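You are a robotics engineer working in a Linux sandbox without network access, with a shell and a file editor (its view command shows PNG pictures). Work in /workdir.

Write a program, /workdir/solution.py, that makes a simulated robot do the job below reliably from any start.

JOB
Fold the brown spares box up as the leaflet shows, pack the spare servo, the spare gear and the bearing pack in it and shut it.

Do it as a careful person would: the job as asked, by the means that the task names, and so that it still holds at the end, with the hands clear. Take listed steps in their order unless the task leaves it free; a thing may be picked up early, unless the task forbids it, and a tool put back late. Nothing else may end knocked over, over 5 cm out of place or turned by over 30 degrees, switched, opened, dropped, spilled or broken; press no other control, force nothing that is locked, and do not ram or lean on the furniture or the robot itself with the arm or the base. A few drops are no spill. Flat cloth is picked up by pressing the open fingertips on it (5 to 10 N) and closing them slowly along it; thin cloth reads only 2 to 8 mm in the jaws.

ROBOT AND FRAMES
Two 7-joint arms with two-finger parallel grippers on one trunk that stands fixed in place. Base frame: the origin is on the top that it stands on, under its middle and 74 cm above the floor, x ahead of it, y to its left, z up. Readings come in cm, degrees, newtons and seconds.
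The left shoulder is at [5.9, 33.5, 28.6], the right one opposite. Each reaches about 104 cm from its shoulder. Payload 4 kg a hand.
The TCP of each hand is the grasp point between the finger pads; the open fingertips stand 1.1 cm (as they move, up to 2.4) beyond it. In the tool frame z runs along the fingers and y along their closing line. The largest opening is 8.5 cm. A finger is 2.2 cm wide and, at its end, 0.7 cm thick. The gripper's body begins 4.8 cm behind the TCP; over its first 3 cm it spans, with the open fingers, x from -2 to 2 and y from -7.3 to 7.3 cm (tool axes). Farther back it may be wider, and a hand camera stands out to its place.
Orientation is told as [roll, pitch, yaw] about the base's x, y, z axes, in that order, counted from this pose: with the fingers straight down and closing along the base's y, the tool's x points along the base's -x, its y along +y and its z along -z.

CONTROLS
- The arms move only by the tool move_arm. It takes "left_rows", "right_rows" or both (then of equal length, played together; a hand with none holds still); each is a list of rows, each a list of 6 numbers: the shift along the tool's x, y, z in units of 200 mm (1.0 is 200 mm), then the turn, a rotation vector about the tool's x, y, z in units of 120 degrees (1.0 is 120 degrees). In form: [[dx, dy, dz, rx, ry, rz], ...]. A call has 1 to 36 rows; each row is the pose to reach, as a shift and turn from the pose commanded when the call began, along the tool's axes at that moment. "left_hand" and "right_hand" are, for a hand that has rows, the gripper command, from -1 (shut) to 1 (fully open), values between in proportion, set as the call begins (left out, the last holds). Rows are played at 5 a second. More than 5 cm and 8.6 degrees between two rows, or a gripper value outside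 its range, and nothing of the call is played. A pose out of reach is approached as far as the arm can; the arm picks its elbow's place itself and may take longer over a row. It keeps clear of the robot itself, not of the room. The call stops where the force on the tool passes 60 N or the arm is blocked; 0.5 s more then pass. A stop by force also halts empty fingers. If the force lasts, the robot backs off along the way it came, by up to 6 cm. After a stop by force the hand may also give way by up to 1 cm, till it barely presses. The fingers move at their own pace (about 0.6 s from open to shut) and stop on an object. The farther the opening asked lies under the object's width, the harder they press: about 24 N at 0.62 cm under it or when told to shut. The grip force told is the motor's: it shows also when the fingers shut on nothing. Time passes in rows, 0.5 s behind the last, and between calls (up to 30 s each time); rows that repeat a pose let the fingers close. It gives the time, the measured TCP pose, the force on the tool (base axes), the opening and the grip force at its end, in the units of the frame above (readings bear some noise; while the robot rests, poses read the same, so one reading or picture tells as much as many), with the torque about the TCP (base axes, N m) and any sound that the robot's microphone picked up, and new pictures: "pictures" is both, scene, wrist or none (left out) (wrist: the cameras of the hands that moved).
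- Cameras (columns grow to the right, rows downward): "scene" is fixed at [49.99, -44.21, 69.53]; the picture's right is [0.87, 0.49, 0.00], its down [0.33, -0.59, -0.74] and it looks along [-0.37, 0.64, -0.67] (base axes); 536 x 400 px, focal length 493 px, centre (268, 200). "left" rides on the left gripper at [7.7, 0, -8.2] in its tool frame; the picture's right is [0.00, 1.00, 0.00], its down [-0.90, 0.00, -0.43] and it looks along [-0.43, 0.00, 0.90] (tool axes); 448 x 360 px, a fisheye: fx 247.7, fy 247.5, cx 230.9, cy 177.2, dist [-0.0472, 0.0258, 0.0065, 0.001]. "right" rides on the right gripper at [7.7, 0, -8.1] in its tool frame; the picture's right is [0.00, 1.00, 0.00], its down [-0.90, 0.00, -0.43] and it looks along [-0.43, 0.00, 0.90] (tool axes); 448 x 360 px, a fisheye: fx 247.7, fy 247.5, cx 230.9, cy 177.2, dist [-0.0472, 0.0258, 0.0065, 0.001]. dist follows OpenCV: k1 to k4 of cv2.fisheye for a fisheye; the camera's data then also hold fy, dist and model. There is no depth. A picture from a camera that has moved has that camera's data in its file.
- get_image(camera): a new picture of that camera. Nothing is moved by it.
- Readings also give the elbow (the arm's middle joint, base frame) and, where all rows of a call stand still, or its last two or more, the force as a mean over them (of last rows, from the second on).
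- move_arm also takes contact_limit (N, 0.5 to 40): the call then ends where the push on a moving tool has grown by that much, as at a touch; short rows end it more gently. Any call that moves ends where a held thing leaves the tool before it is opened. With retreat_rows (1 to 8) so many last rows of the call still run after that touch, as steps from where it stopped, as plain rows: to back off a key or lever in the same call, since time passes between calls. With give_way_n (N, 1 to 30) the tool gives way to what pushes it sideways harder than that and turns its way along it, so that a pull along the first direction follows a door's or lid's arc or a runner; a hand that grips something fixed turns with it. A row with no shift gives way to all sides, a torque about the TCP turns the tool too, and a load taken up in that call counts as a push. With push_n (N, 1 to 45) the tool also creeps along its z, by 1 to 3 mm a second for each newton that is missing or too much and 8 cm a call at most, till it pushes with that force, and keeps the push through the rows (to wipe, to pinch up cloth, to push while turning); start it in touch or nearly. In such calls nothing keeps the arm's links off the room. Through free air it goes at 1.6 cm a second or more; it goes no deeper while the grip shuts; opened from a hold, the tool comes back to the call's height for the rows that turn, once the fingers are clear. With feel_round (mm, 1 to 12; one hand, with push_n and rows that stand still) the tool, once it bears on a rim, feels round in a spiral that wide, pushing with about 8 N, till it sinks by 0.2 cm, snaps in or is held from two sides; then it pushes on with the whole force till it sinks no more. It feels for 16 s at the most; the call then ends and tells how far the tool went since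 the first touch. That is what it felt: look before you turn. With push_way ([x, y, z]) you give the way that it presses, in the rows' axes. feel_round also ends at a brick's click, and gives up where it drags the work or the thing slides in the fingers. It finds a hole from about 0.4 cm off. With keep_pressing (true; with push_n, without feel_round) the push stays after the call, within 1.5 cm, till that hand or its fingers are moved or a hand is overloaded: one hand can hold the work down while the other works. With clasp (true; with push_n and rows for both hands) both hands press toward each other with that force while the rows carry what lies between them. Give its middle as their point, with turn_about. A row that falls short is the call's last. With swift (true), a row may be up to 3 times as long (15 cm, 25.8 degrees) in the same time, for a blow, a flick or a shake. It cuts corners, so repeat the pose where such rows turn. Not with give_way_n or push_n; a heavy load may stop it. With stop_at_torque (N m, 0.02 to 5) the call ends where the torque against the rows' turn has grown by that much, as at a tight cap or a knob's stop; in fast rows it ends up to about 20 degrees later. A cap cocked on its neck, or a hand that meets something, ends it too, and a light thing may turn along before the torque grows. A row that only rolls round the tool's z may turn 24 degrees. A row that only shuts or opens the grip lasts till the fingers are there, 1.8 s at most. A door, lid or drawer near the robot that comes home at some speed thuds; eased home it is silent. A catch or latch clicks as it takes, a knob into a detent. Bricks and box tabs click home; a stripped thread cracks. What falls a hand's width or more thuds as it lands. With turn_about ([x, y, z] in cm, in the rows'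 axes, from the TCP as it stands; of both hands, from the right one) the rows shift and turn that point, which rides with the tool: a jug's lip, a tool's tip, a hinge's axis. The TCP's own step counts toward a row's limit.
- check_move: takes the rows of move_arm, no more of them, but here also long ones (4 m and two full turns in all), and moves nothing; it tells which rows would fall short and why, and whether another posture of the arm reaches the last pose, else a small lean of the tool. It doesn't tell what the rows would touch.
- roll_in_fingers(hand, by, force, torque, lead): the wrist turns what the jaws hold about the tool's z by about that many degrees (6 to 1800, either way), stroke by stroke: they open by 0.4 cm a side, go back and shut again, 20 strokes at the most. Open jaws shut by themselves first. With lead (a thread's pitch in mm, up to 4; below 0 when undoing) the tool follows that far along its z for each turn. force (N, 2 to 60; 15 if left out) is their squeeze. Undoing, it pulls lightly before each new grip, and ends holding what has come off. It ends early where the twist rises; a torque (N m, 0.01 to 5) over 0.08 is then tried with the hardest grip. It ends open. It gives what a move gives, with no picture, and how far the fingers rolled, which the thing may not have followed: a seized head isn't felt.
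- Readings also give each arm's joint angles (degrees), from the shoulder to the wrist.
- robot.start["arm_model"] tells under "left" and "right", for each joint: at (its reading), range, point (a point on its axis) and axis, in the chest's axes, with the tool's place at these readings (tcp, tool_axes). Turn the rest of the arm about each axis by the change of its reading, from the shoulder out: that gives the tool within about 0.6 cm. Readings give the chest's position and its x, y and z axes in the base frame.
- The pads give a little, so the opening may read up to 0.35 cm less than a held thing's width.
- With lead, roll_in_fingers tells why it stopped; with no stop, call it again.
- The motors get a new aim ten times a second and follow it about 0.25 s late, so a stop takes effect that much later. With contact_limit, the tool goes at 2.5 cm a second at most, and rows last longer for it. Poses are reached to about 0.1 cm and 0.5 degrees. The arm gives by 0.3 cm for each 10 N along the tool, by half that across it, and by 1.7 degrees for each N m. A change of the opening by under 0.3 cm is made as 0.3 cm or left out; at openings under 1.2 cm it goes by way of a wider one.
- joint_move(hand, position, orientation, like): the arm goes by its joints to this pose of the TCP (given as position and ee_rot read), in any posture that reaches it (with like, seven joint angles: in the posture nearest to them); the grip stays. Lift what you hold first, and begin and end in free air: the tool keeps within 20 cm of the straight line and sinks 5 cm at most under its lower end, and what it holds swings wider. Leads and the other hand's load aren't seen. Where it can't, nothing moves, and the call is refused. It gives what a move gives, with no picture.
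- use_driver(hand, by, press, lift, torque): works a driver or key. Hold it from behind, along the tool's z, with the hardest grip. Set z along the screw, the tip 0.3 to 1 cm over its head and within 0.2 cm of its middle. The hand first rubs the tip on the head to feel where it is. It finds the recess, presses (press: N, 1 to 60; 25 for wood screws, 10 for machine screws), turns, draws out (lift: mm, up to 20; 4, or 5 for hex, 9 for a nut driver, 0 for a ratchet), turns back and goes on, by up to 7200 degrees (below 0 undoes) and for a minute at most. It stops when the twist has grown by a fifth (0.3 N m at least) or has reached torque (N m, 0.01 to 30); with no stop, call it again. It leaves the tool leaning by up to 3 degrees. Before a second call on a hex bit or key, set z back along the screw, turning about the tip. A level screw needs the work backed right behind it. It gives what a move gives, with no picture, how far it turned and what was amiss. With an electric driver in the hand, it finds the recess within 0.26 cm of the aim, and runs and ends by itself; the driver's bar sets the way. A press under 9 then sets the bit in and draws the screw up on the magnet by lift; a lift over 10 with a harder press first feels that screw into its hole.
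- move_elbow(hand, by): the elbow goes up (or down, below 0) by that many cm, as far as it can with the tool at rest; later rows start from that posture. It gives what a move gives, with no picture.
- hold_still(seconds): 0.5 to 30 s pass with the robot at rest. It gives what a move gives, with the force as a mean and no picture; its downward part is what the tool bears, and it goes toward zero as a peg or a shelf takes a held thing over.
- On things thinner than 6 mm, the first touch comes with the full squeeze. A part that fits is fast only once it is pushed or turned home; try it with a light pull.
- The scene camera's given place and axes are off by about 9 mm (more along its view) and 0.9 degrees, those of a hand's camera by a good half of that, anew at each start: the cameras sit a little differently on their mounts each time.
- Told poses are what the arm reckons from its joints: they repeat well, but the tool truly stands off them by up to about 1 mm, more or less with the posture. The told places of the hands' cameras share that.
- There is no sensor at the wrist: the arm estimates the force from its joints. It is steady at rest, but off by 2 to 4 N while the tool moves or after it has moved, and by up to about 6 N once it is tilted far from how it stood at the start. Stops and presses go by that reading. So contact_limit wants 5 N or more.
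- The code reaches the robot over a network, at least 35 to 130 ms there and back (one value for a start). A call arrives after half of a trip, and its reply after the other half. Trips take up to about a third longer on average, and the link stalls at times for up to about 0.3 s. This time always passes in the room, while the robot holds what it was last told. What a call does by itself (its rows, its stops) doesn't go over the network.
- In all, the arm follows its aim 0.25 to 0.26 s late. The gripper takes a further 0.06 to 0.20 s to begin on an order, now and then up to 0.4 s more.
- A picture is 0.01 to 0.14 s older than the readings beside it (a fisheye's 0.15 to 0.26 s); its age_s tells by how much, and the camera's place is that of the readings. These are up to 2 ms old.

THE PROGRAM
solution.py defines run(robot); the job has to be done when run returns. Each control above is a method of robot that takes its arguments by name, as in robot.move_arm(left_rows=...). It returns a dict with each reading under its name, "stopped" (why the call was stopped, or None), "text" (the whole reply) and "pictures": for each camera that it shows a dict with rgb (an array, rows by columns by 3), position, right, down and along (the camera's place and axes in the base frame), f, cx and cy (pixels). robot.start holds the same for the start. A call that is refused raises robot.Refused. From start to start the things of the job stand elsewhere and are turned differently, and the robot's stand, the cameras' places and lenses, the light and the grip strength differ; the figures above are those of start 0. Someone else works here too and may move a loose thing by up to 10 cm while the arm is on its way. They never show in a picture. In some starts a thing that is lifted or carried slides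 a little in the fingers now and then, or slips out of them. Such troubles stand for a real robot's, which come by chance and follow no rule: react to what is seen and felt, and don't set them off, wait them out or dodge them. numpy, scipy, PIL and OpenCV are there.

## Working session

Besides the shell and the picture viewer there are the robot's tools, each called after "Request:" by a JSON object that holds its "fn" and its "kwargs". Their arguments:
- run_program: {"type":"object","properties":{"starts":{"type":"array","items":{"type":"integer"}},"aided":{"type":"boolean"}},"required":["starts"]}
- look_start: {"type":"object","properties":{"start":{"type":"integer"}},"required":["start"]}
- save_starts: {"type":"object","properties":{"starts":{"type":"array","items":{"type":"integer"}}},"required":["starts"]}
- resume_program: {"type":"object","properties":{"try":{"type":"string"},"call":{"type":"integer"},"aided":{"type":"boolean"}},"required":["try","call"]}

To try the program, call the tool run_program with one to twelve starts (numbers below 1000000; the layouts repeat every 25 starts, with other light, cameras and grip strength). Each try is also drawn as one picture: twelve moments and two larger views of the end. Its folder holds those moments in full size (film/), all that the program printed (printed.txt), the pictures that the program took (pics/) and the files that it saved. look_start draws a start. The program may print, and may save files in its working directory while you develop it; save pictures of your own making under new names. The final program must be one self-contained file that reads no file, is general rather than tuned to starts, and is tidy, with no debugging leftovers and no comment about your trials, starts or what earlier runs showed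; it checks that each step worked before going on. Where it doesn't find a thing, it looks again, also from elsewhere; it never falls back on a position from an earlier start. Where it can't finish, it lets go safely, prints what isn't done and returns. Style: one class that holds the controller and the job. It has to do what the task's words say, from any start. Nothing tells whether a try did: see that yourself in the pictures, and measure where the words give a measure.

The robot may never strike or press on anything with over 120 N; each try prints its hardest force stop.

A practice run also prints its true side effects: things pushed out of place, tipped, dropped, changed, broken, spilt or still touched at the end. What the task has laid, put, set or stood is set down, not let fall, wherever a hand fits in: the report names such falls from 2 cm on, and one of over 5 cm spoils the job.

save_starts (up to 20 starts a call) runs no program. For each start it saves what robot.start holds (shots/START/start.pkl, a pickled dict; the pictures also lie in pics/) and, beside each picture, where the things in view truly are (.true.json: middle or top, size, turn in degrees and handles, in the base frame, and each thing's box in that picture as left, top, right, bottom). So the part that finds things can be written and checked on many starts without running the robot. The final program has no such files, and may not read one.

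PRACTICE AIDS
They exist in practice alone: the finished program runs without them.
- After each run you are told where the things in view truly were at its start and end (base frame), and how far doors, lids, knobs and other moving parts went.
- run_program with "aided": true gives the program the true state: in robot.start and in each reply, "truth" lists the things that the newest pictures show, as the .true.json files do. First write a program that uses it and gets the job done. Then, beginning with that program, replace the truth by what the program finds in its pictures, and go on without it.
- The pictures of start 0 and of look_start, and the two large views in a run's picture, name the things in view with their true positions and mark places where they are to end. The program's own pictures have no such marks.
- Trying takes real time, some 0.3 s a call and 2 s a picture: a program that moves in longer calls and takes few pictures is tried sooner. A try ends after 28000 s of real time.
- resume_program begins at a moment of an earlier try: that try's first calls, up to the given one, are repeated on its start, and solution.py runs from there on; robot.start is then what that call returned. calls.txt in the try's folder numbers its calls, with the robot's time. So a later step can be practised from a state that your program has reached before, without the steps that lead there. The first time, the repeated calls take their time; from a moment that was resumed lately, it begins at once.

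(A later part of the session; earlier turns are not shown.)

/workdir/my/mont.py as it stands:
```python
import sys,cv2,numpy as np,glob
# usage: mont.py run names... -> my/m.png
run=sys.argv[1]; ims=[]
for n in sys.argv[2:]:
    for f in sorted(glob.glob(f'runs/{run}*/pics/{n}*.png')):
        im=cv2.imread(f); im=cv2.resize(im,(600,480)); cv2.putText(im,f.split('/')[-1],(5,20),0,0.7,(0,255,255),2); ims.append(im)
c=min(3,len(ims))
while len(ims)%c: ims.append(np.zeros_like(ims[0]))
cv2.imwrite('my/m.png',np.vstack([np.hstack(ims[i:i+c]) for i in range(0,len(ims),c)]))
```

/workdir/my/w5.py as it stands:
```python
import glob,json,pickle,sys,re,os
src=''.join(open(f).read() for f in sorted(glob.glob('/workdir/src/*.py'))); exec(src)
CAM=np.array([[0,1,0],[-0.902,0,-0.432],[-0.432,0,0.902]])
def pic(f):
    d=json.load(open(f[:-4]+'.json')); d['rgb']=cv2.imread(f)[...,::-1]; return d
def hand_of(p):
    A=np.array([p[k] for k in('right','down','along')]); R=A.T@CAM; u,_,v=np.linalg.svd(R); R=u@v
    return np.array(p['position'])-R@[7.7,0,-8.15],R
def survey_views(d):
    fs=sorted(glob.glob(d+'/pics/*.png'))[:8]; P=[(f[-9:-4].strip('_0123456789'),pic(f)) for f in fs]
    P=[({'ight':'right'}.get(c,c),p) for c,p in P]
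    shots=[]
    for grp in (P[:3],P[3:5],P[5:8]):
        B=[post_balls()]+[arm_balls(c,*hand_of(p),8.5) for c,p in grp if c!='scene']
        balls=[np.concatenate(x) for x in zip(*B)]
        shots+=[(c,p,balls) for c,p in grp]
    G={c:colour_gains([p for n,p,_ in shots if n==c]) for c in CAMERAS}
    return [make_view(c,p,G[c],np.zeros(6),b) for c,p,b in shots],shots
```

View /workdir/my/m1.png

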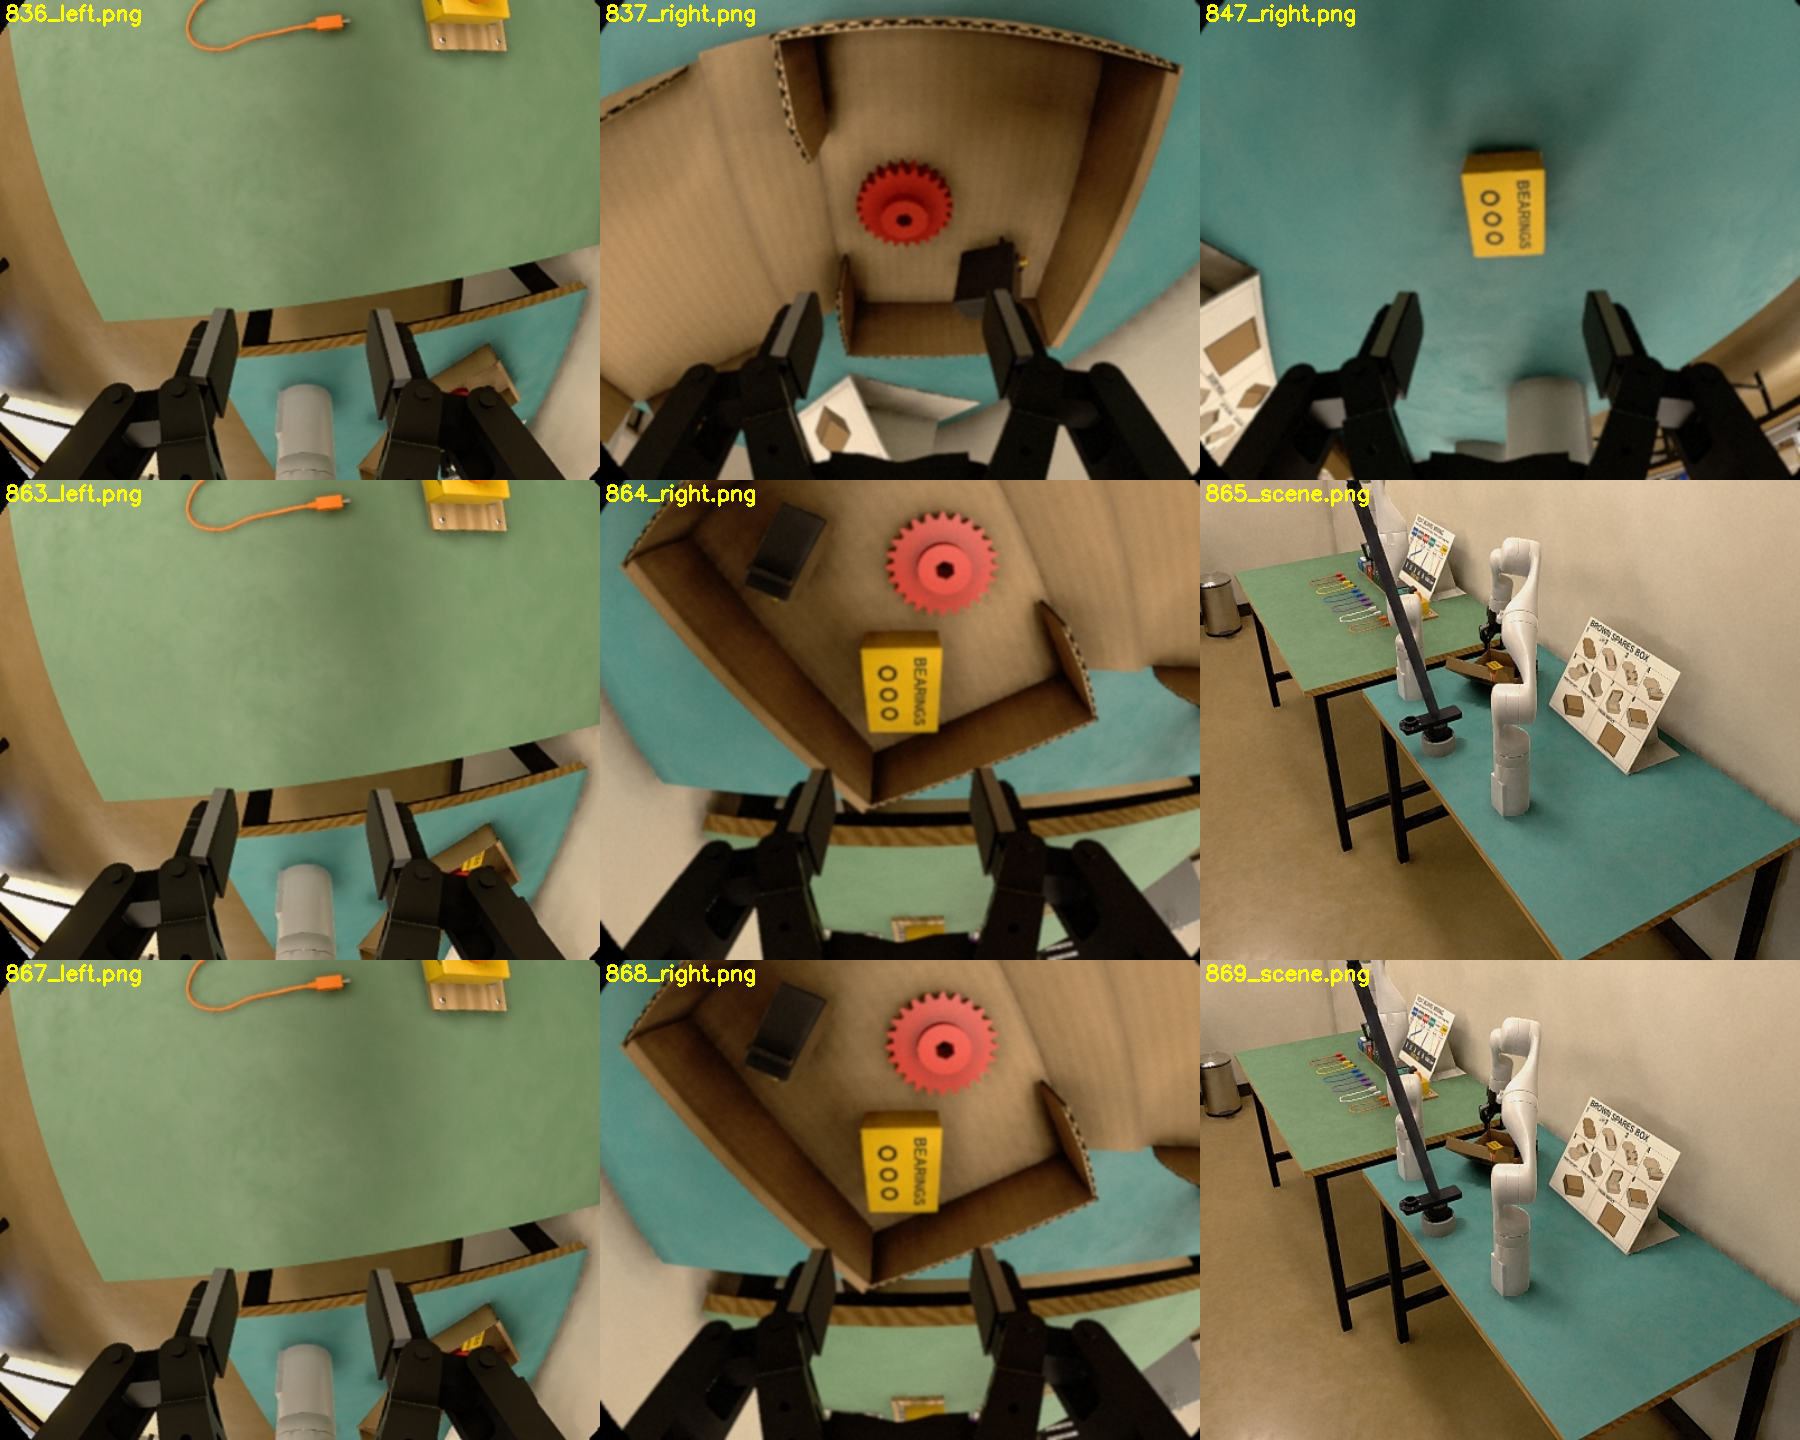

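```bash
cd /workdir && python my/mont.py 141_start10005 881_ 882_ 883_ 904_ 905_ 906_ 912_ 917_ 923_ && cp my/m.png my/m1.png; cat my/r1.py | head -80; cat my/jv.py 2>/dev/null | head -150
```

```text
exec(open('/workdir/my/w5.py').read())
np.set_printoptions(suppress=True, precision=1, linewidth=200)
class Replay:
    def __init__(s,d):
        s.d=d; s.fs={int(f.split('/')[-1].split('_')[0]):f for f in glob.glob(d+'/pics/*.png') if not f.split('/')[-1].startswith('000')}
        fs=sorted(glob.glob(d+'/pics/000*.png'))+[s.fs[k] for k in sorted(s.fs)[:5]]
        P=[(f.split('_')[-1][:-4],pic(f)) for f in fs]; shots=[]
        for grp in (P[:3],P[3:5],P[5:8]):
            B=[post_balls()]+[arm_balls(c,*hand_of(p),8.5) for c,p in grp if c!='scene']
            shots+=[(c,p,[np.concatenate(x) for x in zip(*B)]) for c,p in grp]
        s.G={c:colour_gains([p for n,p,_ in shots if n==c]) for c in CAMERAS}
        s.M={c:np.zeros(6) for c in CAMERAS}
        views=[make_view(c,p,s.G[c],s.M[c],b) for c,p,b in shots]; s.table=find_table(views)
        fit=max((fit_blank(views,p,s.M) for p in search_box(views,s.table,{})),key=lambda f:f.likeness); s.M=fit.mounts; s.pose=fit.pose
    def views(s,*nos,opening=0.0):
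        out=[]
        for n in nos:
            c=s.fs[n].split('_')[-1][:-4]; B=[post_balls()]
            for h in HANDS:
                k=min((k for k in s.fs if s.fs[k].endswith(h+'.png') and k<=n+2),key=lambda k:abs(k-n)); B.append(arm_balls(h,*hand_of(pic(s.fs[k])),opening))
            v=make_view(c,pic(s.fs[n]),s.G[c],s.M[c],[np.concatenate(x) for x in zip(*B)]); v.rgb=pic(s.fs[n])['rgb']; out.append(v)
        return out
def upto(name):
    a={}
    for st in STAGES:
        for n in st:
            if n==name: return a
            a.update(OUTCOME[n])
def desc(views,f): return f"{f.pose} fl {f.angles.get('floor',0):.0f} bw {f.angles.get('back wall',0):.0f} lid {f.angles.get('lid',0):.0f} found {sum(f.found.values())} miss {sum(f.missing.values())} e {f.error:.2f} dx {f.doubt['x']:.2f} {f.doubt['y']:.2f} like {likeness(views,f.pose,f.angles):.0f} sound {is_sound(f)}"
def draw(views,*states):
    ims=[]
    for v in views:
        im=v.rgb[...,::-1].copy()
        for (pose,ang),col in zip(states,((0,0,255),(255,255,0),(0,255,0))):
            for q in project(v,folded(pose,ang,RIM_PANEL,RIM_POINT)).astype(int):
                if abs(q).max()<1000: cv2.circle(im,tuple(map(int,q)),1,col,-1)
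        ims.append(cv2.resize(im,(448,360)))
    return np.hstack(ims)
def run(robot): dev_run(robot, BoxPacker.do_steps if STATE else BoxPacker.do_job, STATE)
```

View /workdir/my/m1.png

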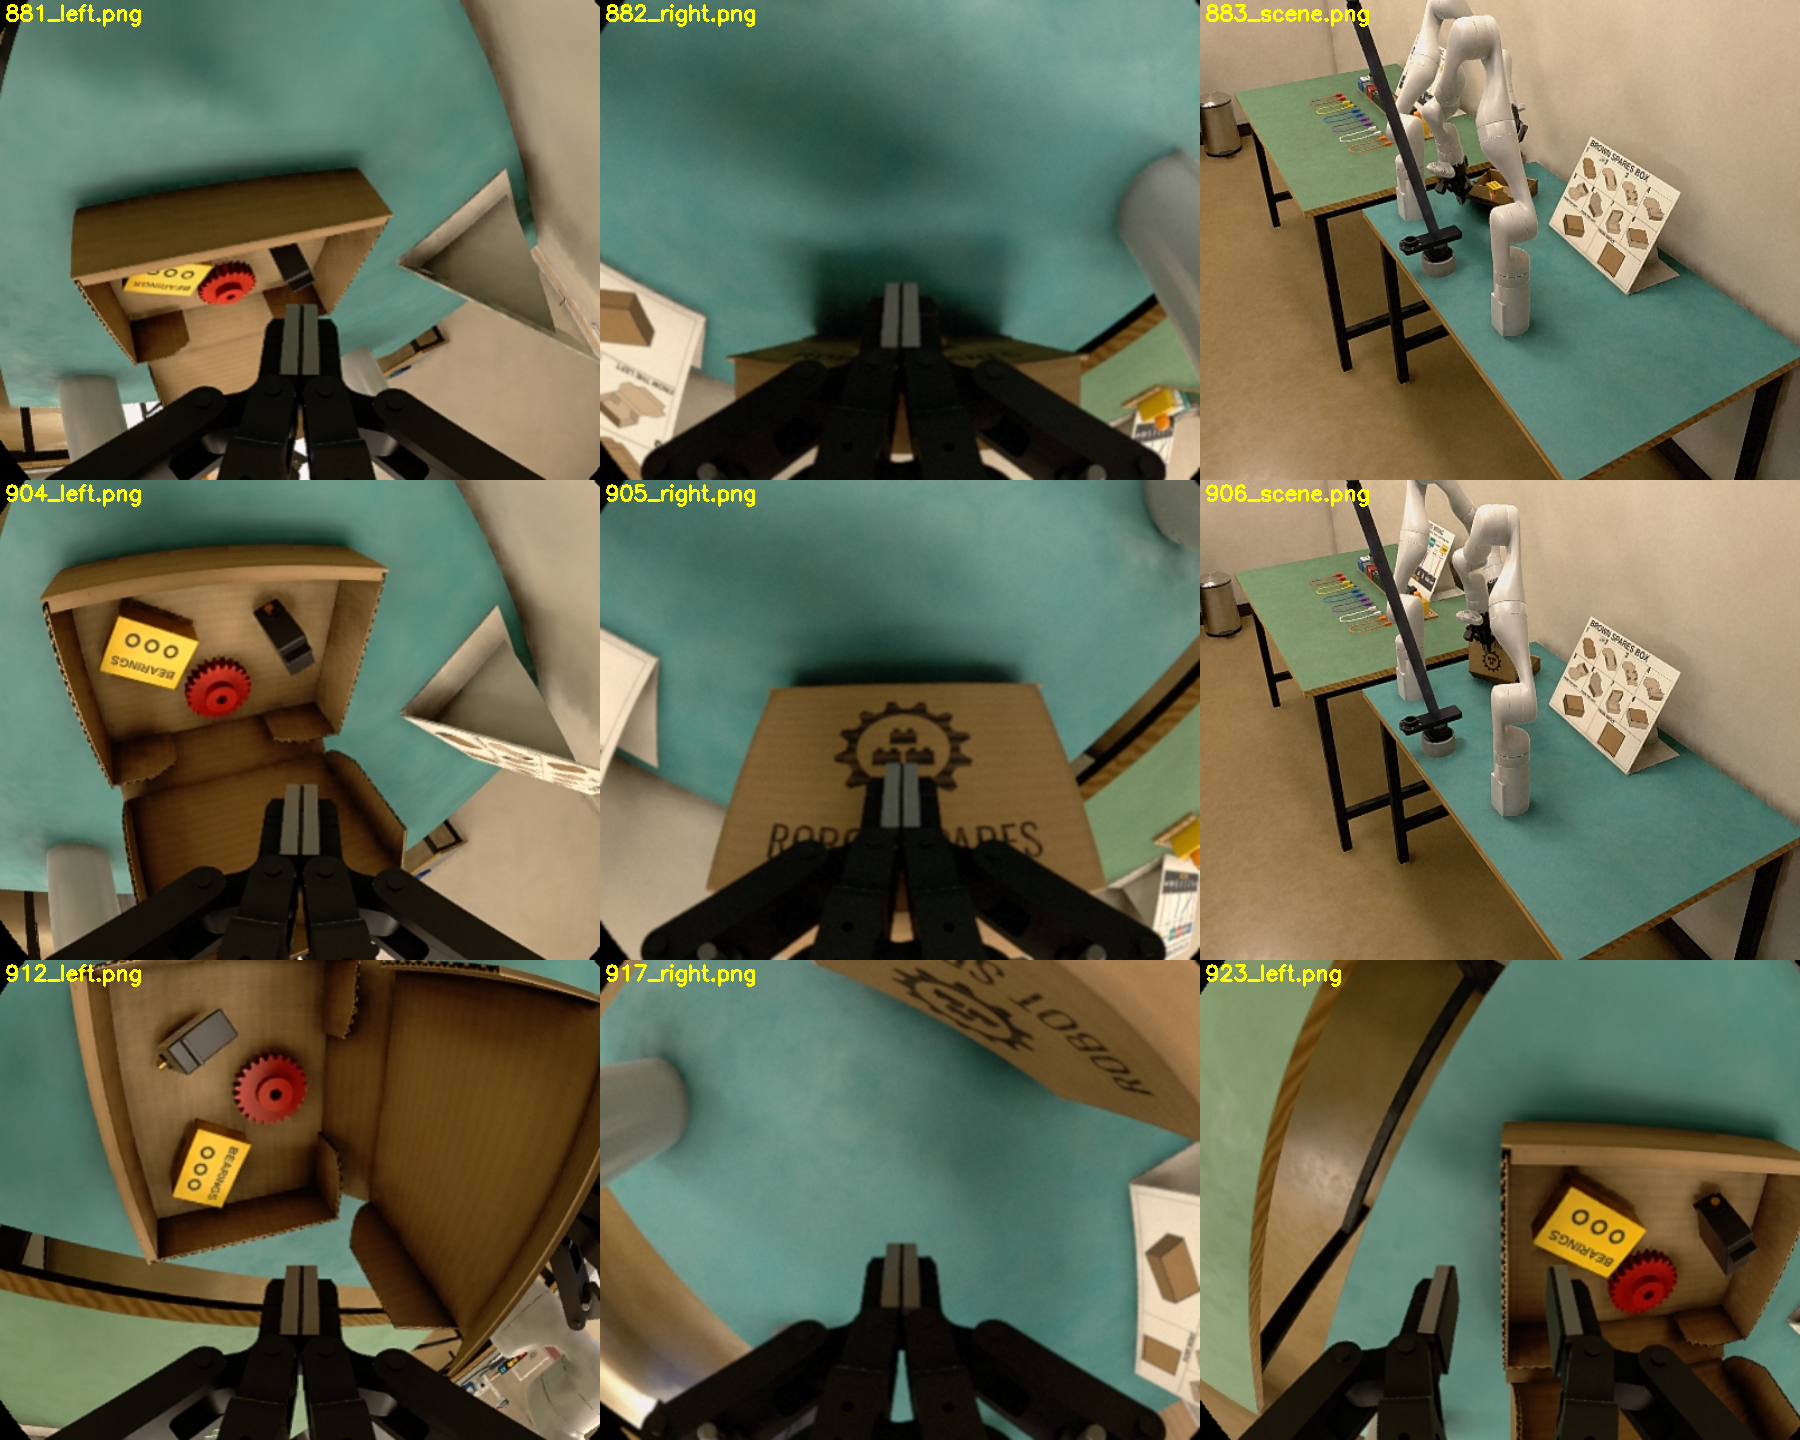

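```bash
cd /workdir && cat my/mk.sh; ls my/dev* ; sed -n 1,140p my/dev.py 2>/dev/null | cut -c1-220
```

```text
# usage: mk.sh script [run call]
cd /workdir; cat src/*.py my/dev.py > solution.py
python - "$2" "$3" >> solution.py <<'F'
import sys,pickle,glob,zlib,base64
if sys.argv[1]:
    S=pickle.load(open(glob.glob(f'runs/{sys.argv[1]}*/states.pkl')[0],'rb')); n=int(sys.argv[2])
    print('STATE =',(n,base64.b64encode(zlib.compress(S[n]))))
else: print('STATE = None')
F
cat my/$1.py >> solution.py; python -m py_compile solution.py
my/dev.py


# ---- dev only
import pickle, time, base64, zlib, traceback
np.set_printoptions(suppress=True, linewidth=200, precision=1)
USE_TRUTH = False
REC = []; LOG = []; _print = print
def print(*a): LOG.append(' '.join(map(str, a)))
def gapinfo(o):
    B = []
    for h in HANDS:
        R = Rotation.from_euler('xyz', o[h + '_ee_rot'], degrees=True).as_matrix() @ TOOL_DOWN; p = np.array(o[h + '_position'])
        B.append((arm_balls(h, p, R, o[h + '_opening'], np.array(o[h + '_elbow'])), arm_balls(h, p, R, o[h + '_opening'])))
    g = cdist(B[0][0][0], B[1][0][0]) - B[0][0][1][:, None] - B[1][0][1]; i, j = np.unravel_index(np.argmin(g), g.shape)
    return f'gap {g.min():.1f} balls {i} {j} model {ball_gap(B[0][1], B[1][1]):.1f} j3 {o["left_joint angles"][2]} {o["right_joint angles"][2]}'
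class Spy:
    def __init__(s, robot):
        s._r = robot; s.start = robot.start; s.Refused = robot.Refused; s.n = 0; s.T = {}; s.fresh = set(); s.note(robot.start)
    def note(s, o):
        for t in o.get('truth', []): s.T[t['name']] = t; s.fresh.add(t['name'])
    def __getattr__(s, k):
        f = getattr(s._r, k)
        def g(**a):
            s.n += 1; o = f(**a); s.note(o); t = o.get('text', '')
            for l in t.split('\n'):
                if 'heard' in l: print('   ', s.n, l[:100])
                if 'out of reach' in l and k != 'move_elbow': print('   ', s.n, 'SHORT', l[:200])
            st = o.get('stopped')
            if 'other arm' in t and k != 'check_move': print('    NOTE', gapinfo(o))
            if st and 'as was asked' not in st: print('   ', s.n, 'STOP', st[:150])
            return o
        return g
    def box(s):
        t = s.T.get('brown spares box')
        if t is None: return None, {}
        return np.array([*t['centre'][:2], t['yaw']]), {n[17:]: t['now'] for n, t in s.T.items() if 'now' in t and n in s.fresh and n.startswith('brown')}
def short(n): return ''.join(x[0] for x in n.split()) if ' ' in n else n
def wrapm(name, fn):
    old = getattr(BoxPacker, name); setattr(BoxPacker, name, lambda s, *a, **k: fn(old, s, *a, **k))
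def _shoot(old, s, *a, **k):
    if not getattr(s, 'closing', 0): s.robot.fresh = set()
    out = old(s, *a, **k); s.shots = out
    if len(out) == 3: s.first = out
    return out
wrapm('shoot', _shoot)
def _look(old, s, step=None, likely=True, shots=None):
    prior = (s.pose.copy(), dict(s.angles)); names = ENOUGH.get(step, ()); n0 = s.robot.n
    if shots: s.first = shots; print('  NOTE close', [c for c, _, _ in shots])
    try: stayed = old(s, step, likely, shots)
    finally:
        p, A = s.robot.box()
        REC.append(dict(shots=[(c, {**q, 'rgb': cv2.imencode('.jpg', q['rgb'], [1, 97])[1]}, b) for c, q, b in s.first], prior=prior, step=step, truth=(p, A), gains=s.gains, mounts=dict(s.mounts), table=s.table,
                        items={n: s.robot.T.get(n) for n in ITEMS}, n=s.robot.n, close=bool(shots)))
    if not likely: print('  NOTE unlikely')
    if s.has_moved(prior[0], s.pose): print('  NOTE box moved', s.robot.n, prior[0], s.pose)
    if s.robot.n > n0 + 4: print('  NOTE look took', s.robot.n - n0, 'calls')
    if p is not None:
        d = wrap(s.pose - p)
        if step or np.abs(d) @ [1, 1, .2] > 0.5:
            print('  look', s.robot.n, p, 'err', d.round(2).tolist(), s.robot.T['brown spares box']['tilt'] or '', {short(k): (round(float(s.angles.get(k, 0))), round(v)) for k, v in A.items() if k in names or abs(v - s.
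    elif step: print('  look', s.robot.n, s.pose, {short(k): round(float(s.angles.get(k, 0))) for k in names})
    return stayed
wrapm('look', _look)
def _cal(old, s, views, poses):
    ok = old(s, views, poses); p, _ = s.robot.box()
    if not ok or p is not None and np.abs(wrap(s.pose - p)) @ [1, 1, .2] > 0.6: print('  calibrate', ok, s.pose, p)
    return ok
wrapm('calibrate', _cal)
def _plan(old, s):
    t = time.time(); old(s); o = ''; last = None
    for p in s.plan:
        if last is None or (p.pose != last).any(): o += f' | {p.pose.round()}'
        last = p.pose; o += f" {short(p.name)}:{p.cost:.0f}"
    print('plan', s.pose.round(), f'{time.time() - t:.0f}s', o)
wrapm('make_plan', _plan)
def _tow(old, s, goal):
    a = s.pose; old(s, goal); print('  tow', s.robot.n, a.round(), '->', s.pose, 'goal', goal.pose.round())
wrapm('tow', _tow)
def _carry(old, s, name, *a):
    p = s.items[name]; r = old(s, name, *a); t = s.robot.T.get(name)
    print('  carry', s.robot.n, name, p.round(), '->', s.items[name], r, t and (t['centre'], t['tilt'])); return r
wrapm('carry', _carry)
KEYS = ('gains', 'mounts', 'table', 'pose', 'angles', 'items', 'packed', 'done', 'plan')
STATES = {}
def keep(s):
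    STATES[s.robot.n + getattr(s, 'n0', 0)] = pickle.dumps(({k: getattr(s, k) for k in KEYS}, ROOM, s.position, s.turn))
def _fold(old, s, attempt):
    keep(s); print(f'== {s.robot.n + getattr(s, "n0", 0)} {s.plan[0].name} t={s.reading["t"]:.0f}'); r = old(s, attempt)
    if not r[1]: print('  FAILED', r[0])
    return r
def _engage(old, s):
    hand, i, k = old(s); st = s.steps[s.plan[0].name]; f = lambda v: ' '.join(f'{x:.1f}' for x in v)
    print('  by', hand, 'x', f(st.work.turns[i, 0][:, 0]), 'z', f(st.work.turns[i, 0][:, 2]), 'hold', f(st.hold.places[k, -1]), 'z', f(st.hold.turns[k, 0][:, 2])); return hand, i, k
wrapm('engage', _engage)
wrapm('fold_next', _fold)
def _pack(old, s, name):
    keep(s); print(f'== {s.robot.n + getattr(s, "n0", 0)} pack {name}'); return old(s, name)
wrapm('pack', _pack)
def _over(old, s, hand, seconds):
    old(s, hand, seconds)
    if VERBOSE: print('  top', hand, s.force(hand))
wrapm('overbend', _over)
VERBOSE = False
ROOM = None; _rd = room_distances
def room_distances(*a):
    global ROOM
    ROOM = a; return _rd(*a)
def dev_run(robot, body, state=None):
    global ROOM
    b = BoxPacker(Spy(robot)); t0 = time.time()
    if state:
        b.n0, blob = state; d, ROOM, b.position, b.turn = pickle.loads(zlib.decompress(base64.b64decode(blob))); b.__dict__.update(d); b.room = _rd(*ROOM)
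    try: body(b); print('FINISHED'); _print('FINISHED')
    except Exception as e:
        print('UNFINISHED', repr(e), b.robot.n, [f'{f.name}:{f.lineno}' for f in traceback.extract_tb(e.__traceback__) if f.name[0] not in '<_'][2:]); _print(LOG[-1][:300])
    finally:
        print(f't={b.reading["t"]:.0f} calls={b.robot.n} real={time.time() - t0:.0f}')
        open('log.txt', 'w').write('\n'.join(LOG) + '\n'); pickle.dump(REC, open('rec.pkl', 'wb')); pickle.dump(STATES, open('states.pkl', 'wb'))
def rd(s, h, tag='', cams=()):
    u = spin(Z, s.pose[2]); p, R = s.measured(h); s.robot.fresh = set()
    for c in cams: s.robot.get_image(camera=c)
    q, A = s.robot.box(); o = ''
    if cams:
        o = f"box {to_local(s.pose, [*q[:2], 0])[:2].round(1).tolist()} " + str({short(k): round(v) for k, v in A.items() if abs(v - s.seen.get(k, -9)) > 1.5 and (k in s.seen or abs(v) > 2)}).replace("'", '')
        s.seen.update({k: v for k, v in A.items() if abs(v - s.seen.get(k, -9)) > 1.5})
    print(tag, 'tip', to_local(s.pose, p + TIP * R[:, 2]).round(2).tolist(), 'lag', ((s.position[h] - p) @ u).round(2).tolist(), 'F', s.force(h) @ u, o)
BoxPacker.seen = {}
def _feel(old, s, hand, place, outward, force):
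    r = old(s, hand, place, outward, force); p = s.measured(hand)[0]
    e = float((p - place) @ outward + EDGE_GAP)
    print('  edge', r, round(e, 2), 'lag', round(float((p - s.position[hand]) @ outward), 2), 'z', round(float((p - place)[2]), 2), 'F', round(float(s.force(hand) @ outward), 1), round(float(s.force(hand)[2]), 1), 'NOTE'
wrapm('feel_edge', _feel)
def _hold(old, s, hand, place, way, force):
    r = old(s, hand, place, way, force); u = spin(Z, s.pose[2]); o = ''
    if HOLDLOG:
        s.robot.get_image(camera='scene'); q, _ = s.robot.box()
        if q is not None: o = f'box {to_local(s.pose, [*q[:2], 0])[:2].round(2).tolist()} {wrap(q[2] - s.pose[2]):.1f}'
    print('  hold', 'NOTE none' if r is None else (r @ u)[:2].round(2).tolist(), s.force(hand) @ u, o); return r
wrapm('take_hold', _hold)
HOLDLOG = False
```

```bash
cd /workdir && cat src/c_ctrl.py
```

```text
class Unfinished(Exception):
    """A step that could not be done."""


class BoxPacker:
    """The controller of both arms, what is known of the table, and the job."""

    def __init__(self, robot):
        self.robot = robot
        self.reading = robot.start
        self.position, self.turn = {}, {}       # the poses last commanded
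        for hand in HANDS:
            self.resync(hand)
        self.clicked = False                    # whether a click has been heard
        self.loads = dict.fromkeys(HANDS)       # the item that each hand carries
        self.slipped = set()                    # the items that lie where they slipped to
        self.tumbled = set()                    # those that have slipped at some time and may lie any way up
        self.gains, self.mounts = {}, {camera: np.zeros(6) for camera in CAMERAS}
        self.table = self.room = None           # the top's corners; the distances to what is fixed
        self.pose = np.zeros(3)                 # the box's x, y and yaw
        self.angles = {}                        # its creases
        self.items, self.packed = {}, []        # name -> x, y, yaw; the names of those in the box
        self.steps = {name: make_step(name) for stage in STAGES for name in stage}
        self.grasps = {name: grasp_stroke(name) for name in ITEMS}
        self.done = []                          # the steps that are done
        self.plan = []                          # the steps to come, each with the box's pose for it
        self.random = np.random.default_rng(0)

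    # ---------------------------------------------------------------------------- moving a hand
    def measured(self, hand):
        turn = Rotation.from_euler("xyz", self.reading[hand + "_ee_rot"], degrees=True).as_matrix()
        return np.array(self.reading[hand + "_position"], float), turn @ TOOL_DOWN

    def resync(self, hand):
        self.position[hand], self.turn[hand] = self.measured(hand)

    def opening(self, hand):
        return float(self.reading[hand + "_opening"])

    def force(self, hand):
        return np.array(self.reading[hand + "_wrist_force"], float)

    def wait(self, seconds):
        self.reading = self.robot.hold_still(seconds=seconds)

    def play(self, hand, poses, opening=None, **options):
        """Run the hand through poses.  Returns why it stopped early, or None."""
        poses = list(poses)
        poses[:1] = self.line((self.position[hand], self.turn[hand]), poses[0], 4.8)
        if opening is not None:
            options[hand + "_hand"] = float(np.clip(opening / 4.25 - 1.0, -1.0, 1.0))
        while poses:
            batch, start, turn = poses[:36], self.position[hand], self.turn[hand]
            places, turns = (np.array(part) for part in zip(*batch))
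            twists = Rotation.from_matrix(turn.T @ turns).as_rotvec(degrees=True)
            rows = np.hstack([(places - start) @ turn / 20.0, twists / 120.0])
            self.reading = self.robot.move_arm(**{hand + "_rows": rows.tolist()}, **options)
            stopped = self.reading["stopped"]
            self.clicked |= "click" in self.reading["text"]
            short = "out of reach" in self.reading["text"] and len(self.line(self.measured(hand), batch[-1], 0.5)) > 1
            if stopped or short:
                self.resync(hand)
                return stopped or "out of reach"
            self.position[hand], self.turn[hand] = batch[-1]
            poses = poses[36:]
        return None

    @staticmethod
    def line(start, end, step=4.0):
        """Poses along a straight line between two poses, without the first."""
        twist = Rotation.from_matrix(start[1].T @ end[1]).as_rotvec()
        count = int(max(1, np.ceil(np.linalg.norm(end[0] - start[0]) / step),
                        np.ceil(np.degrees(np.linalg.norm(twist)) / 7.5)))
        return [(start[0] + (end[0] - start[0]) * t, start[1] @ Rotation.from_rotvec(twist * t).as_matrix())
                for t in np.arange(1, count + 1) / count]

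    def follow(self, hand, places, turns=None, step=4.0, **options):
        """Move through places in straight lines."""
        poses = [(self.position[hand], self.turn[hand])]
        turns = np.broadcast_to(self.turn[hand] if turns is None else turns, (len(places), 3, 3))
        for place, turn in zip(places, turns):
            poses += self.line(poses[-1], (np.asarray(place, float), turn), step)
        return self.play(hand, poses[1:], **options)

    def shift(self, hand, by, **options):
        return self.follow(hand, [self.position[hand] + by], **options)

    def grip(self, hand, opening):
        self.play(hand, [(self.position[hand], self.turn[hand])] * 4, opening=opening)

    def touch(self, hand, by, limit=5.0, step=0.15):
        """Move until something is felt.  Returns whether it was."""
        return bool(self.shift(hand, np.asarray(by, float), step=step, contact_limit=limit))

    def push(self, hand, force, way, shifts, **options):
        """Push one way with a force while going through shifts, one for each row.  Returns why it stopped, or None."""
        poses = [(self.position[hand] + shift, self.turn[hand]) for shift in shifts]
        stopped = self.play(hand, poses, push_n=force, push_way=(self.turn[hand].T @ way).tolist(), **options)
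        self.resync(hand)
        return stopped

    def take_hold(self, hand, place, way, force):
        """Come down on the card and keep pressing while the other hand works.

        Returns how far the box has slid with the arm's give, or None if the hand has no hold.
        """
        if self.follow(hand, [place - 0.8 * way]) or not self.touch(hand, 1.8 * way):
            return None
        touched = self.position[hand]
        for share in (1.0, 0.6):
            if not self.push(hand, share * force, way, np.zeros((8, 3)), keep_pressing=True):
                return (self.position[hand] - touched) * [1, 1, 0]
        return None

    def let_go(self, hand, way=Z, rise=6.0):
        """End a press and draw back."""
        for _ in range(3):
            if not self.shift(hand, 2.0 * way, step=0.5):
                break
        self.resync(hand)
        self.shift(hand, rise * way)

    # ------------------------------------------------------------------------------- clearances
    def room_distance(self, points):
        cells = np.clip((points - GROUND[0, 0] + 0.5).astype(int), 0, np.array(self.room.shape) - 1)
        return self.room[cells[..., 0], cells[..., 1], cells[..., 2]]

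    def room_gap(self, balls):
        """How far an arm's balls keep from what is fixed; the fingers may touch the table."""
        centres, radii = balls
        gap = self.room_distance(centres)
        gap[..., FINGER_BALLS:] = np.minimum(gap, centres[..., 2] + 1.0)[..., FINGER_BALLS:]
        return (gap - radii).min(-1)

    def loose_gap(self, balls, besides=None):
        """How far balls keep from the box and the items."""
        centres, radii = balls
        gap = card_distance(to_local(self.pose, centres), self.angles)
        for x, y, _ in (pose for name, pose in self.items.items() if name != besides):
            beside = np.maximum(np.linalg.norm(centres[..., :2] - [x, y], axis=-1) - 0.9 * ITEM_RADIUS, 0.0)
            gap = np.minimum(gap, np.hypot(beside, np.maximum(centres[..., 2] - 2.4, 0.0)))
        return (gap - radii).min(-1)

    def standing_balls(self, hand):
        return arm_balls(hand, *self.measured(hand), self.opening(hand), np.array(self.reading[hand + "_elbow"]))

    def arm_gap(self, hand, position, turn, opening):
        """How far an arm would keep from the other one as that stands."""
        return arms_gap(arm_balls(hand, position, turn, opening), self.standing_balls(OTHER[hand]))

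    def free_gap(self, hand, position, turn, opening):
        """How far an arm in free air, with the item that it holds, keeps from everything."""
        centres, radii = arm_balls(hand, position, turn, opening)
        load = self.loads[hand]
        if load:
            rim = heading(np.arange(0.0, 360.0, 45.0)) * (ITEM_RADIUS - 1.0) + 1.2 * Z
            centres = np.concatenate([centres, position[..., None, :] + rim @ np.swapaxes(turn, -1, -2)], -2)
            radii = np.append(radii, [1.4] * len(rim))
        balls = (centres, radii)
        return np.min([self.room_gap(balls), self.loose_gap(balls, load), (centres[..., 2] - radii).min(-1) - 0.5,
                       arms_gap(balls, self.standing_balls(OTHER[hand]))], 0)

    def route(self, hand, start, goal, opening):
        """Joint sets from start to goal that keep clear of everything, or None."""
        def clear_part(a, b):
            """The joint sets on the way from a to b, up to the first that comes too close."""
            joints = joint_line(a, b)
            places, turns = arm_pose(hand, joints)
            near = np.linalg.norm(places[:, None] - ends, axis=-1) + np.abs(joints[:, None] - [start, goal]).max(-1) / 8
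            wanted = np.minimum(3.0, (end_gaps - 0.4 + 0.15 * near).min(-1))
            wrist = dot(places - WRIST * turns[..., 2] - SHOULDER[hand], heading(joints[:, 0]))
            clear = (self.free_gap(hand, places, turns, opening) >= wanted) & (wrist > np.minimum(near.min(-1), 12.0))
            return joints[:len(joints) if clear.all() else np.argmin(clear)]

        def joined(a, b):
            part = clear_part(a, b)
            return len(part) and np.allclose(part[-1], b)

        def nearest(tree, joints):
            return tree[np.argmin(np.abs([way[-1] for way in tree] - joints) @ JOINT_LEVER)]

        ends, end_turns = arm_pose(hand, np.array([start, goal]))
        end_gaps = self.free_gap(hand, ends, end_turns, opening)
        trees, stops = ([[start]], [[goal]]), [start, goal]
        for attempt in range(2500):
            if attempt == 0 and joined(start, goal):
                break
            side = attempt % 2
            if attempt < 8 or self.random.random() < 0.4:
                offset = self.random.normal(0, min(attempt // 8, 8), 3) + (5.0 + 6.0 * (attempt // 2 % 4)) * Z
                target = arm_joints(hand, ends[side] + offset, end_turns[side])
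            else:
                low, high = np.sort([start, goal], 0) + np.outer([-1, 1], [30, 60, 60, 30, 40, 30])
                target = self.random.uniform(low, high)
            way = nearest(trees[side], target)
            part = clear_part(way[-1], np.clip(target, JOINT_LOW + 3, JOINT_HIGH - 3))
            if len(part) > 2:
                trees[side].append([*way, part[-2]])
                halves = [nearest(tree, part[-2]) for tree in trees]
                if joined(halves[0][-1], halves[1][-1]):
                    stops = halves[0] + halves[1][::-1]
                    break
        else:
            return None
        joints = [start]
        while len(stops) > 1:
            stops = stops[next((n for n in range(len(stops) - 1, 1, -1) if joined(stops[0], stops[n])), 1):]
            joints += list(joint_line(joints[-1], stops[0])[1:])
        return np.array(joints)

    @staticmethod
    def posture(hand, position, turn):
        """The seven joint angles that planning expects at a pose."""
        return np.insert(arm_joints(hand, position, turn) * JOINT_SIGN[hand], 2, 0.0)

    def posture_error(self, hand):
        """How far the joint that differs most stands from where planning expects it."""
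        return np.abs(self.posture(hand, *self.measured(hand)) - self.reading[hand + "_joint angles"]).max()

    def take_posture(self, hand, position, turn):
        """Go by the joints to a pose, into the posture that planning expects.  Returns whether the arm could."""
        orientation = Rotation.from_matrix(turn @ TOOL_DOWN.T).as_euler("xyz", degrees=True)
        try:
            self.reading = self.robot.joint_move(
                hand=hand, position=position.tolist(), orientation=orientation.tolist(),
                like=self.posture(hand, position, turn).tolist())
        except self.robot.Refused:
            return False
        self.resync(hand)
        return True

    def raise_elbow(self, hand):
        """Bring an elbow that has drifted aside back upright; a nearly straight wrist needs that done exactly."""
        joints = arm_joints(hand, *self.measured(hand))
        if np.linalg.norm(elbow_place(hand, joints) - self.reading[hand + "_elbow"]) > 3.0:
            exactly = joints[4] < STRAIGHT_WRIST and self.posture_error(hand) < 60.0
            if not (exactly and self.take_posture(hand, *self.measured(hand))):
                self.reading = self.robot.move_elbow(hand=hand, by=15.0)
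                self.resync(hand)

    def perch(self, hand, twist=0.0):
        """A pose high over the table, as seen from the shoulder in line with the hand."""
        offset = (self.position[hand] - SHOULDER[hand]) * [1, 1, 0]
        place = SHOULDER[hand] * [1, 1, 0] + np.clip(np.linalg.norm(offset), 32.0, 40.0) * unit(offset) + 44.0 * Z
        return place, tool_turn(azimuth_of(offset) + twist)

    def trace(self, hand, joints, opening):
        """Run the hand along a route.  Returns why it stopped early, or None.

        The elbow drifts aside where the forearm rolls with the wrist nearly straight, so such stretches go in pieces.
        """
        roll = np.cumsum(np.abs(np.gradient(joints[:, 3])) * (joints[:, 4] < STRAIGHT_WRIST))
        for piece in np.split(joints, np.flatnonzero(np.diff(roll // 25.0)) + 1):
            self.raise_elbow(hand)
            poses = [(self.position[hand], self.turn[hand])]
            dense = list(zip(*arm_pose(hand, piece)))
            for here, ahead in zip(dense, dense[1:] + [None]):
                if ahead is None or len(self.line(poses[-1], ahead, 4.5)) > 1:
                    poses += self.line(poses[-1], here, 4.5)
            stopped = self.play(hand, poses[1:], opening=opening)
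            if stopped:
                return stopped
        return None

    def travel(self, hand, position, turn, opening=None):
        """Go through free air to a pose."""
        width = self.opening(hand) if opening is None else max(opening, self.opening(hand))
        goal = arm_joints(hand, position, turn)
        for _ in range(3):
            if self.posture_error(hand) > 110.0:
                self.shift(hand, max(25.0 - self.position[hand][2], 0.0) * Z)
                self.take_posture(hand, *self.perch(hand))
            joints = self.route(hand, arm_joints(hand, self.position[hand], self.turn[hand]), goal, width)
            if joints is None:
                raise Unfinished(f"the {hand} arm finds no clear way")
            stopped = self.trace(hand, joints, opening)
            if stopped and stopped != "out of reach" and "other arm" not in stopped:
                break
            for arm in (hand, OTHER[hand]):
                self.raise_elbow(arm)
            if not stopped:
                self.resync(hand)
                self.follow(hand, [position], turn)
                return
        raise Unfinished(f"the {hand} arm was stopped on its way ({stopped})")

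    def stand_off(self, hand, wanted=None):
        """Take an arm up, away from the box and from the balls that the other arm wants to fill."""
        side = np.sign(SHOULDER[hand][1])
        azimuths, reaches = (grid.ravel() for grid in np.meshgrid(side * np.arange(-40.0, 121.0, 20.0), [32.0, 42.0]))
        places = SHOULDER[hand] * [1, 1, 0] + reaches[:, None] * heading(azimuths) + 30 * Z
        turns = tool_turn(azimuths)
        away = np.linalg.norm(places[:, :2] - self.pose[:2], axis=-1)
        cost = 5.0 * shortfall(self.free_gap(hand, places, turns, 8.5), 4.0, 1.0)
        cost += 0.08 * np.abs(azimuths) - np.minimum(away, 50.0)
        if wanted is not None:
            gaps = arms_gap(arm_balls(hand, places[:, None], turns[:, None], 8.5), wanted)
            cost += 5.0 * np.maximum(8.0 - gaps.min(-1), 0.0)
        self.travel(hand, places[np.argmin(cost)], turns[np.argmin(cost)])

    def park(self, hand, wanted=None):
        """Get an arm out of the way; where the other one hems it in, that goes first."""
        try:
            self.stand_off(hand, wanted)
        except Unfinished:
            self.stand_off(OTHER[hand])
            self.stand_off(hand, wanted)

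    def make_room(self, hand, places, turns, gap=5.0):
        """Park the other arm if it stands within a gap of these poses."""
        wanted = arm_balls(hand, places, turns, 8.5)
        if arms_gap(wanted, self.standing_balls(OTHER[hand])).min() < gap:
            self.park(OTHER[hand], wanted)

    def go(self, hand, position, turn, opening=None):
        """Travel to a pose, and get the other arm out of the way if need be."""
        self.make_room(hand, position[None], turn[None], 2.5)
        try:
            self.travel(hand, position, turn, opening)
        except Unfinished:
            self.make_room(hand, position[None], turn[None], np.inf)
            self.travel(hand, position, turn, opening)
```

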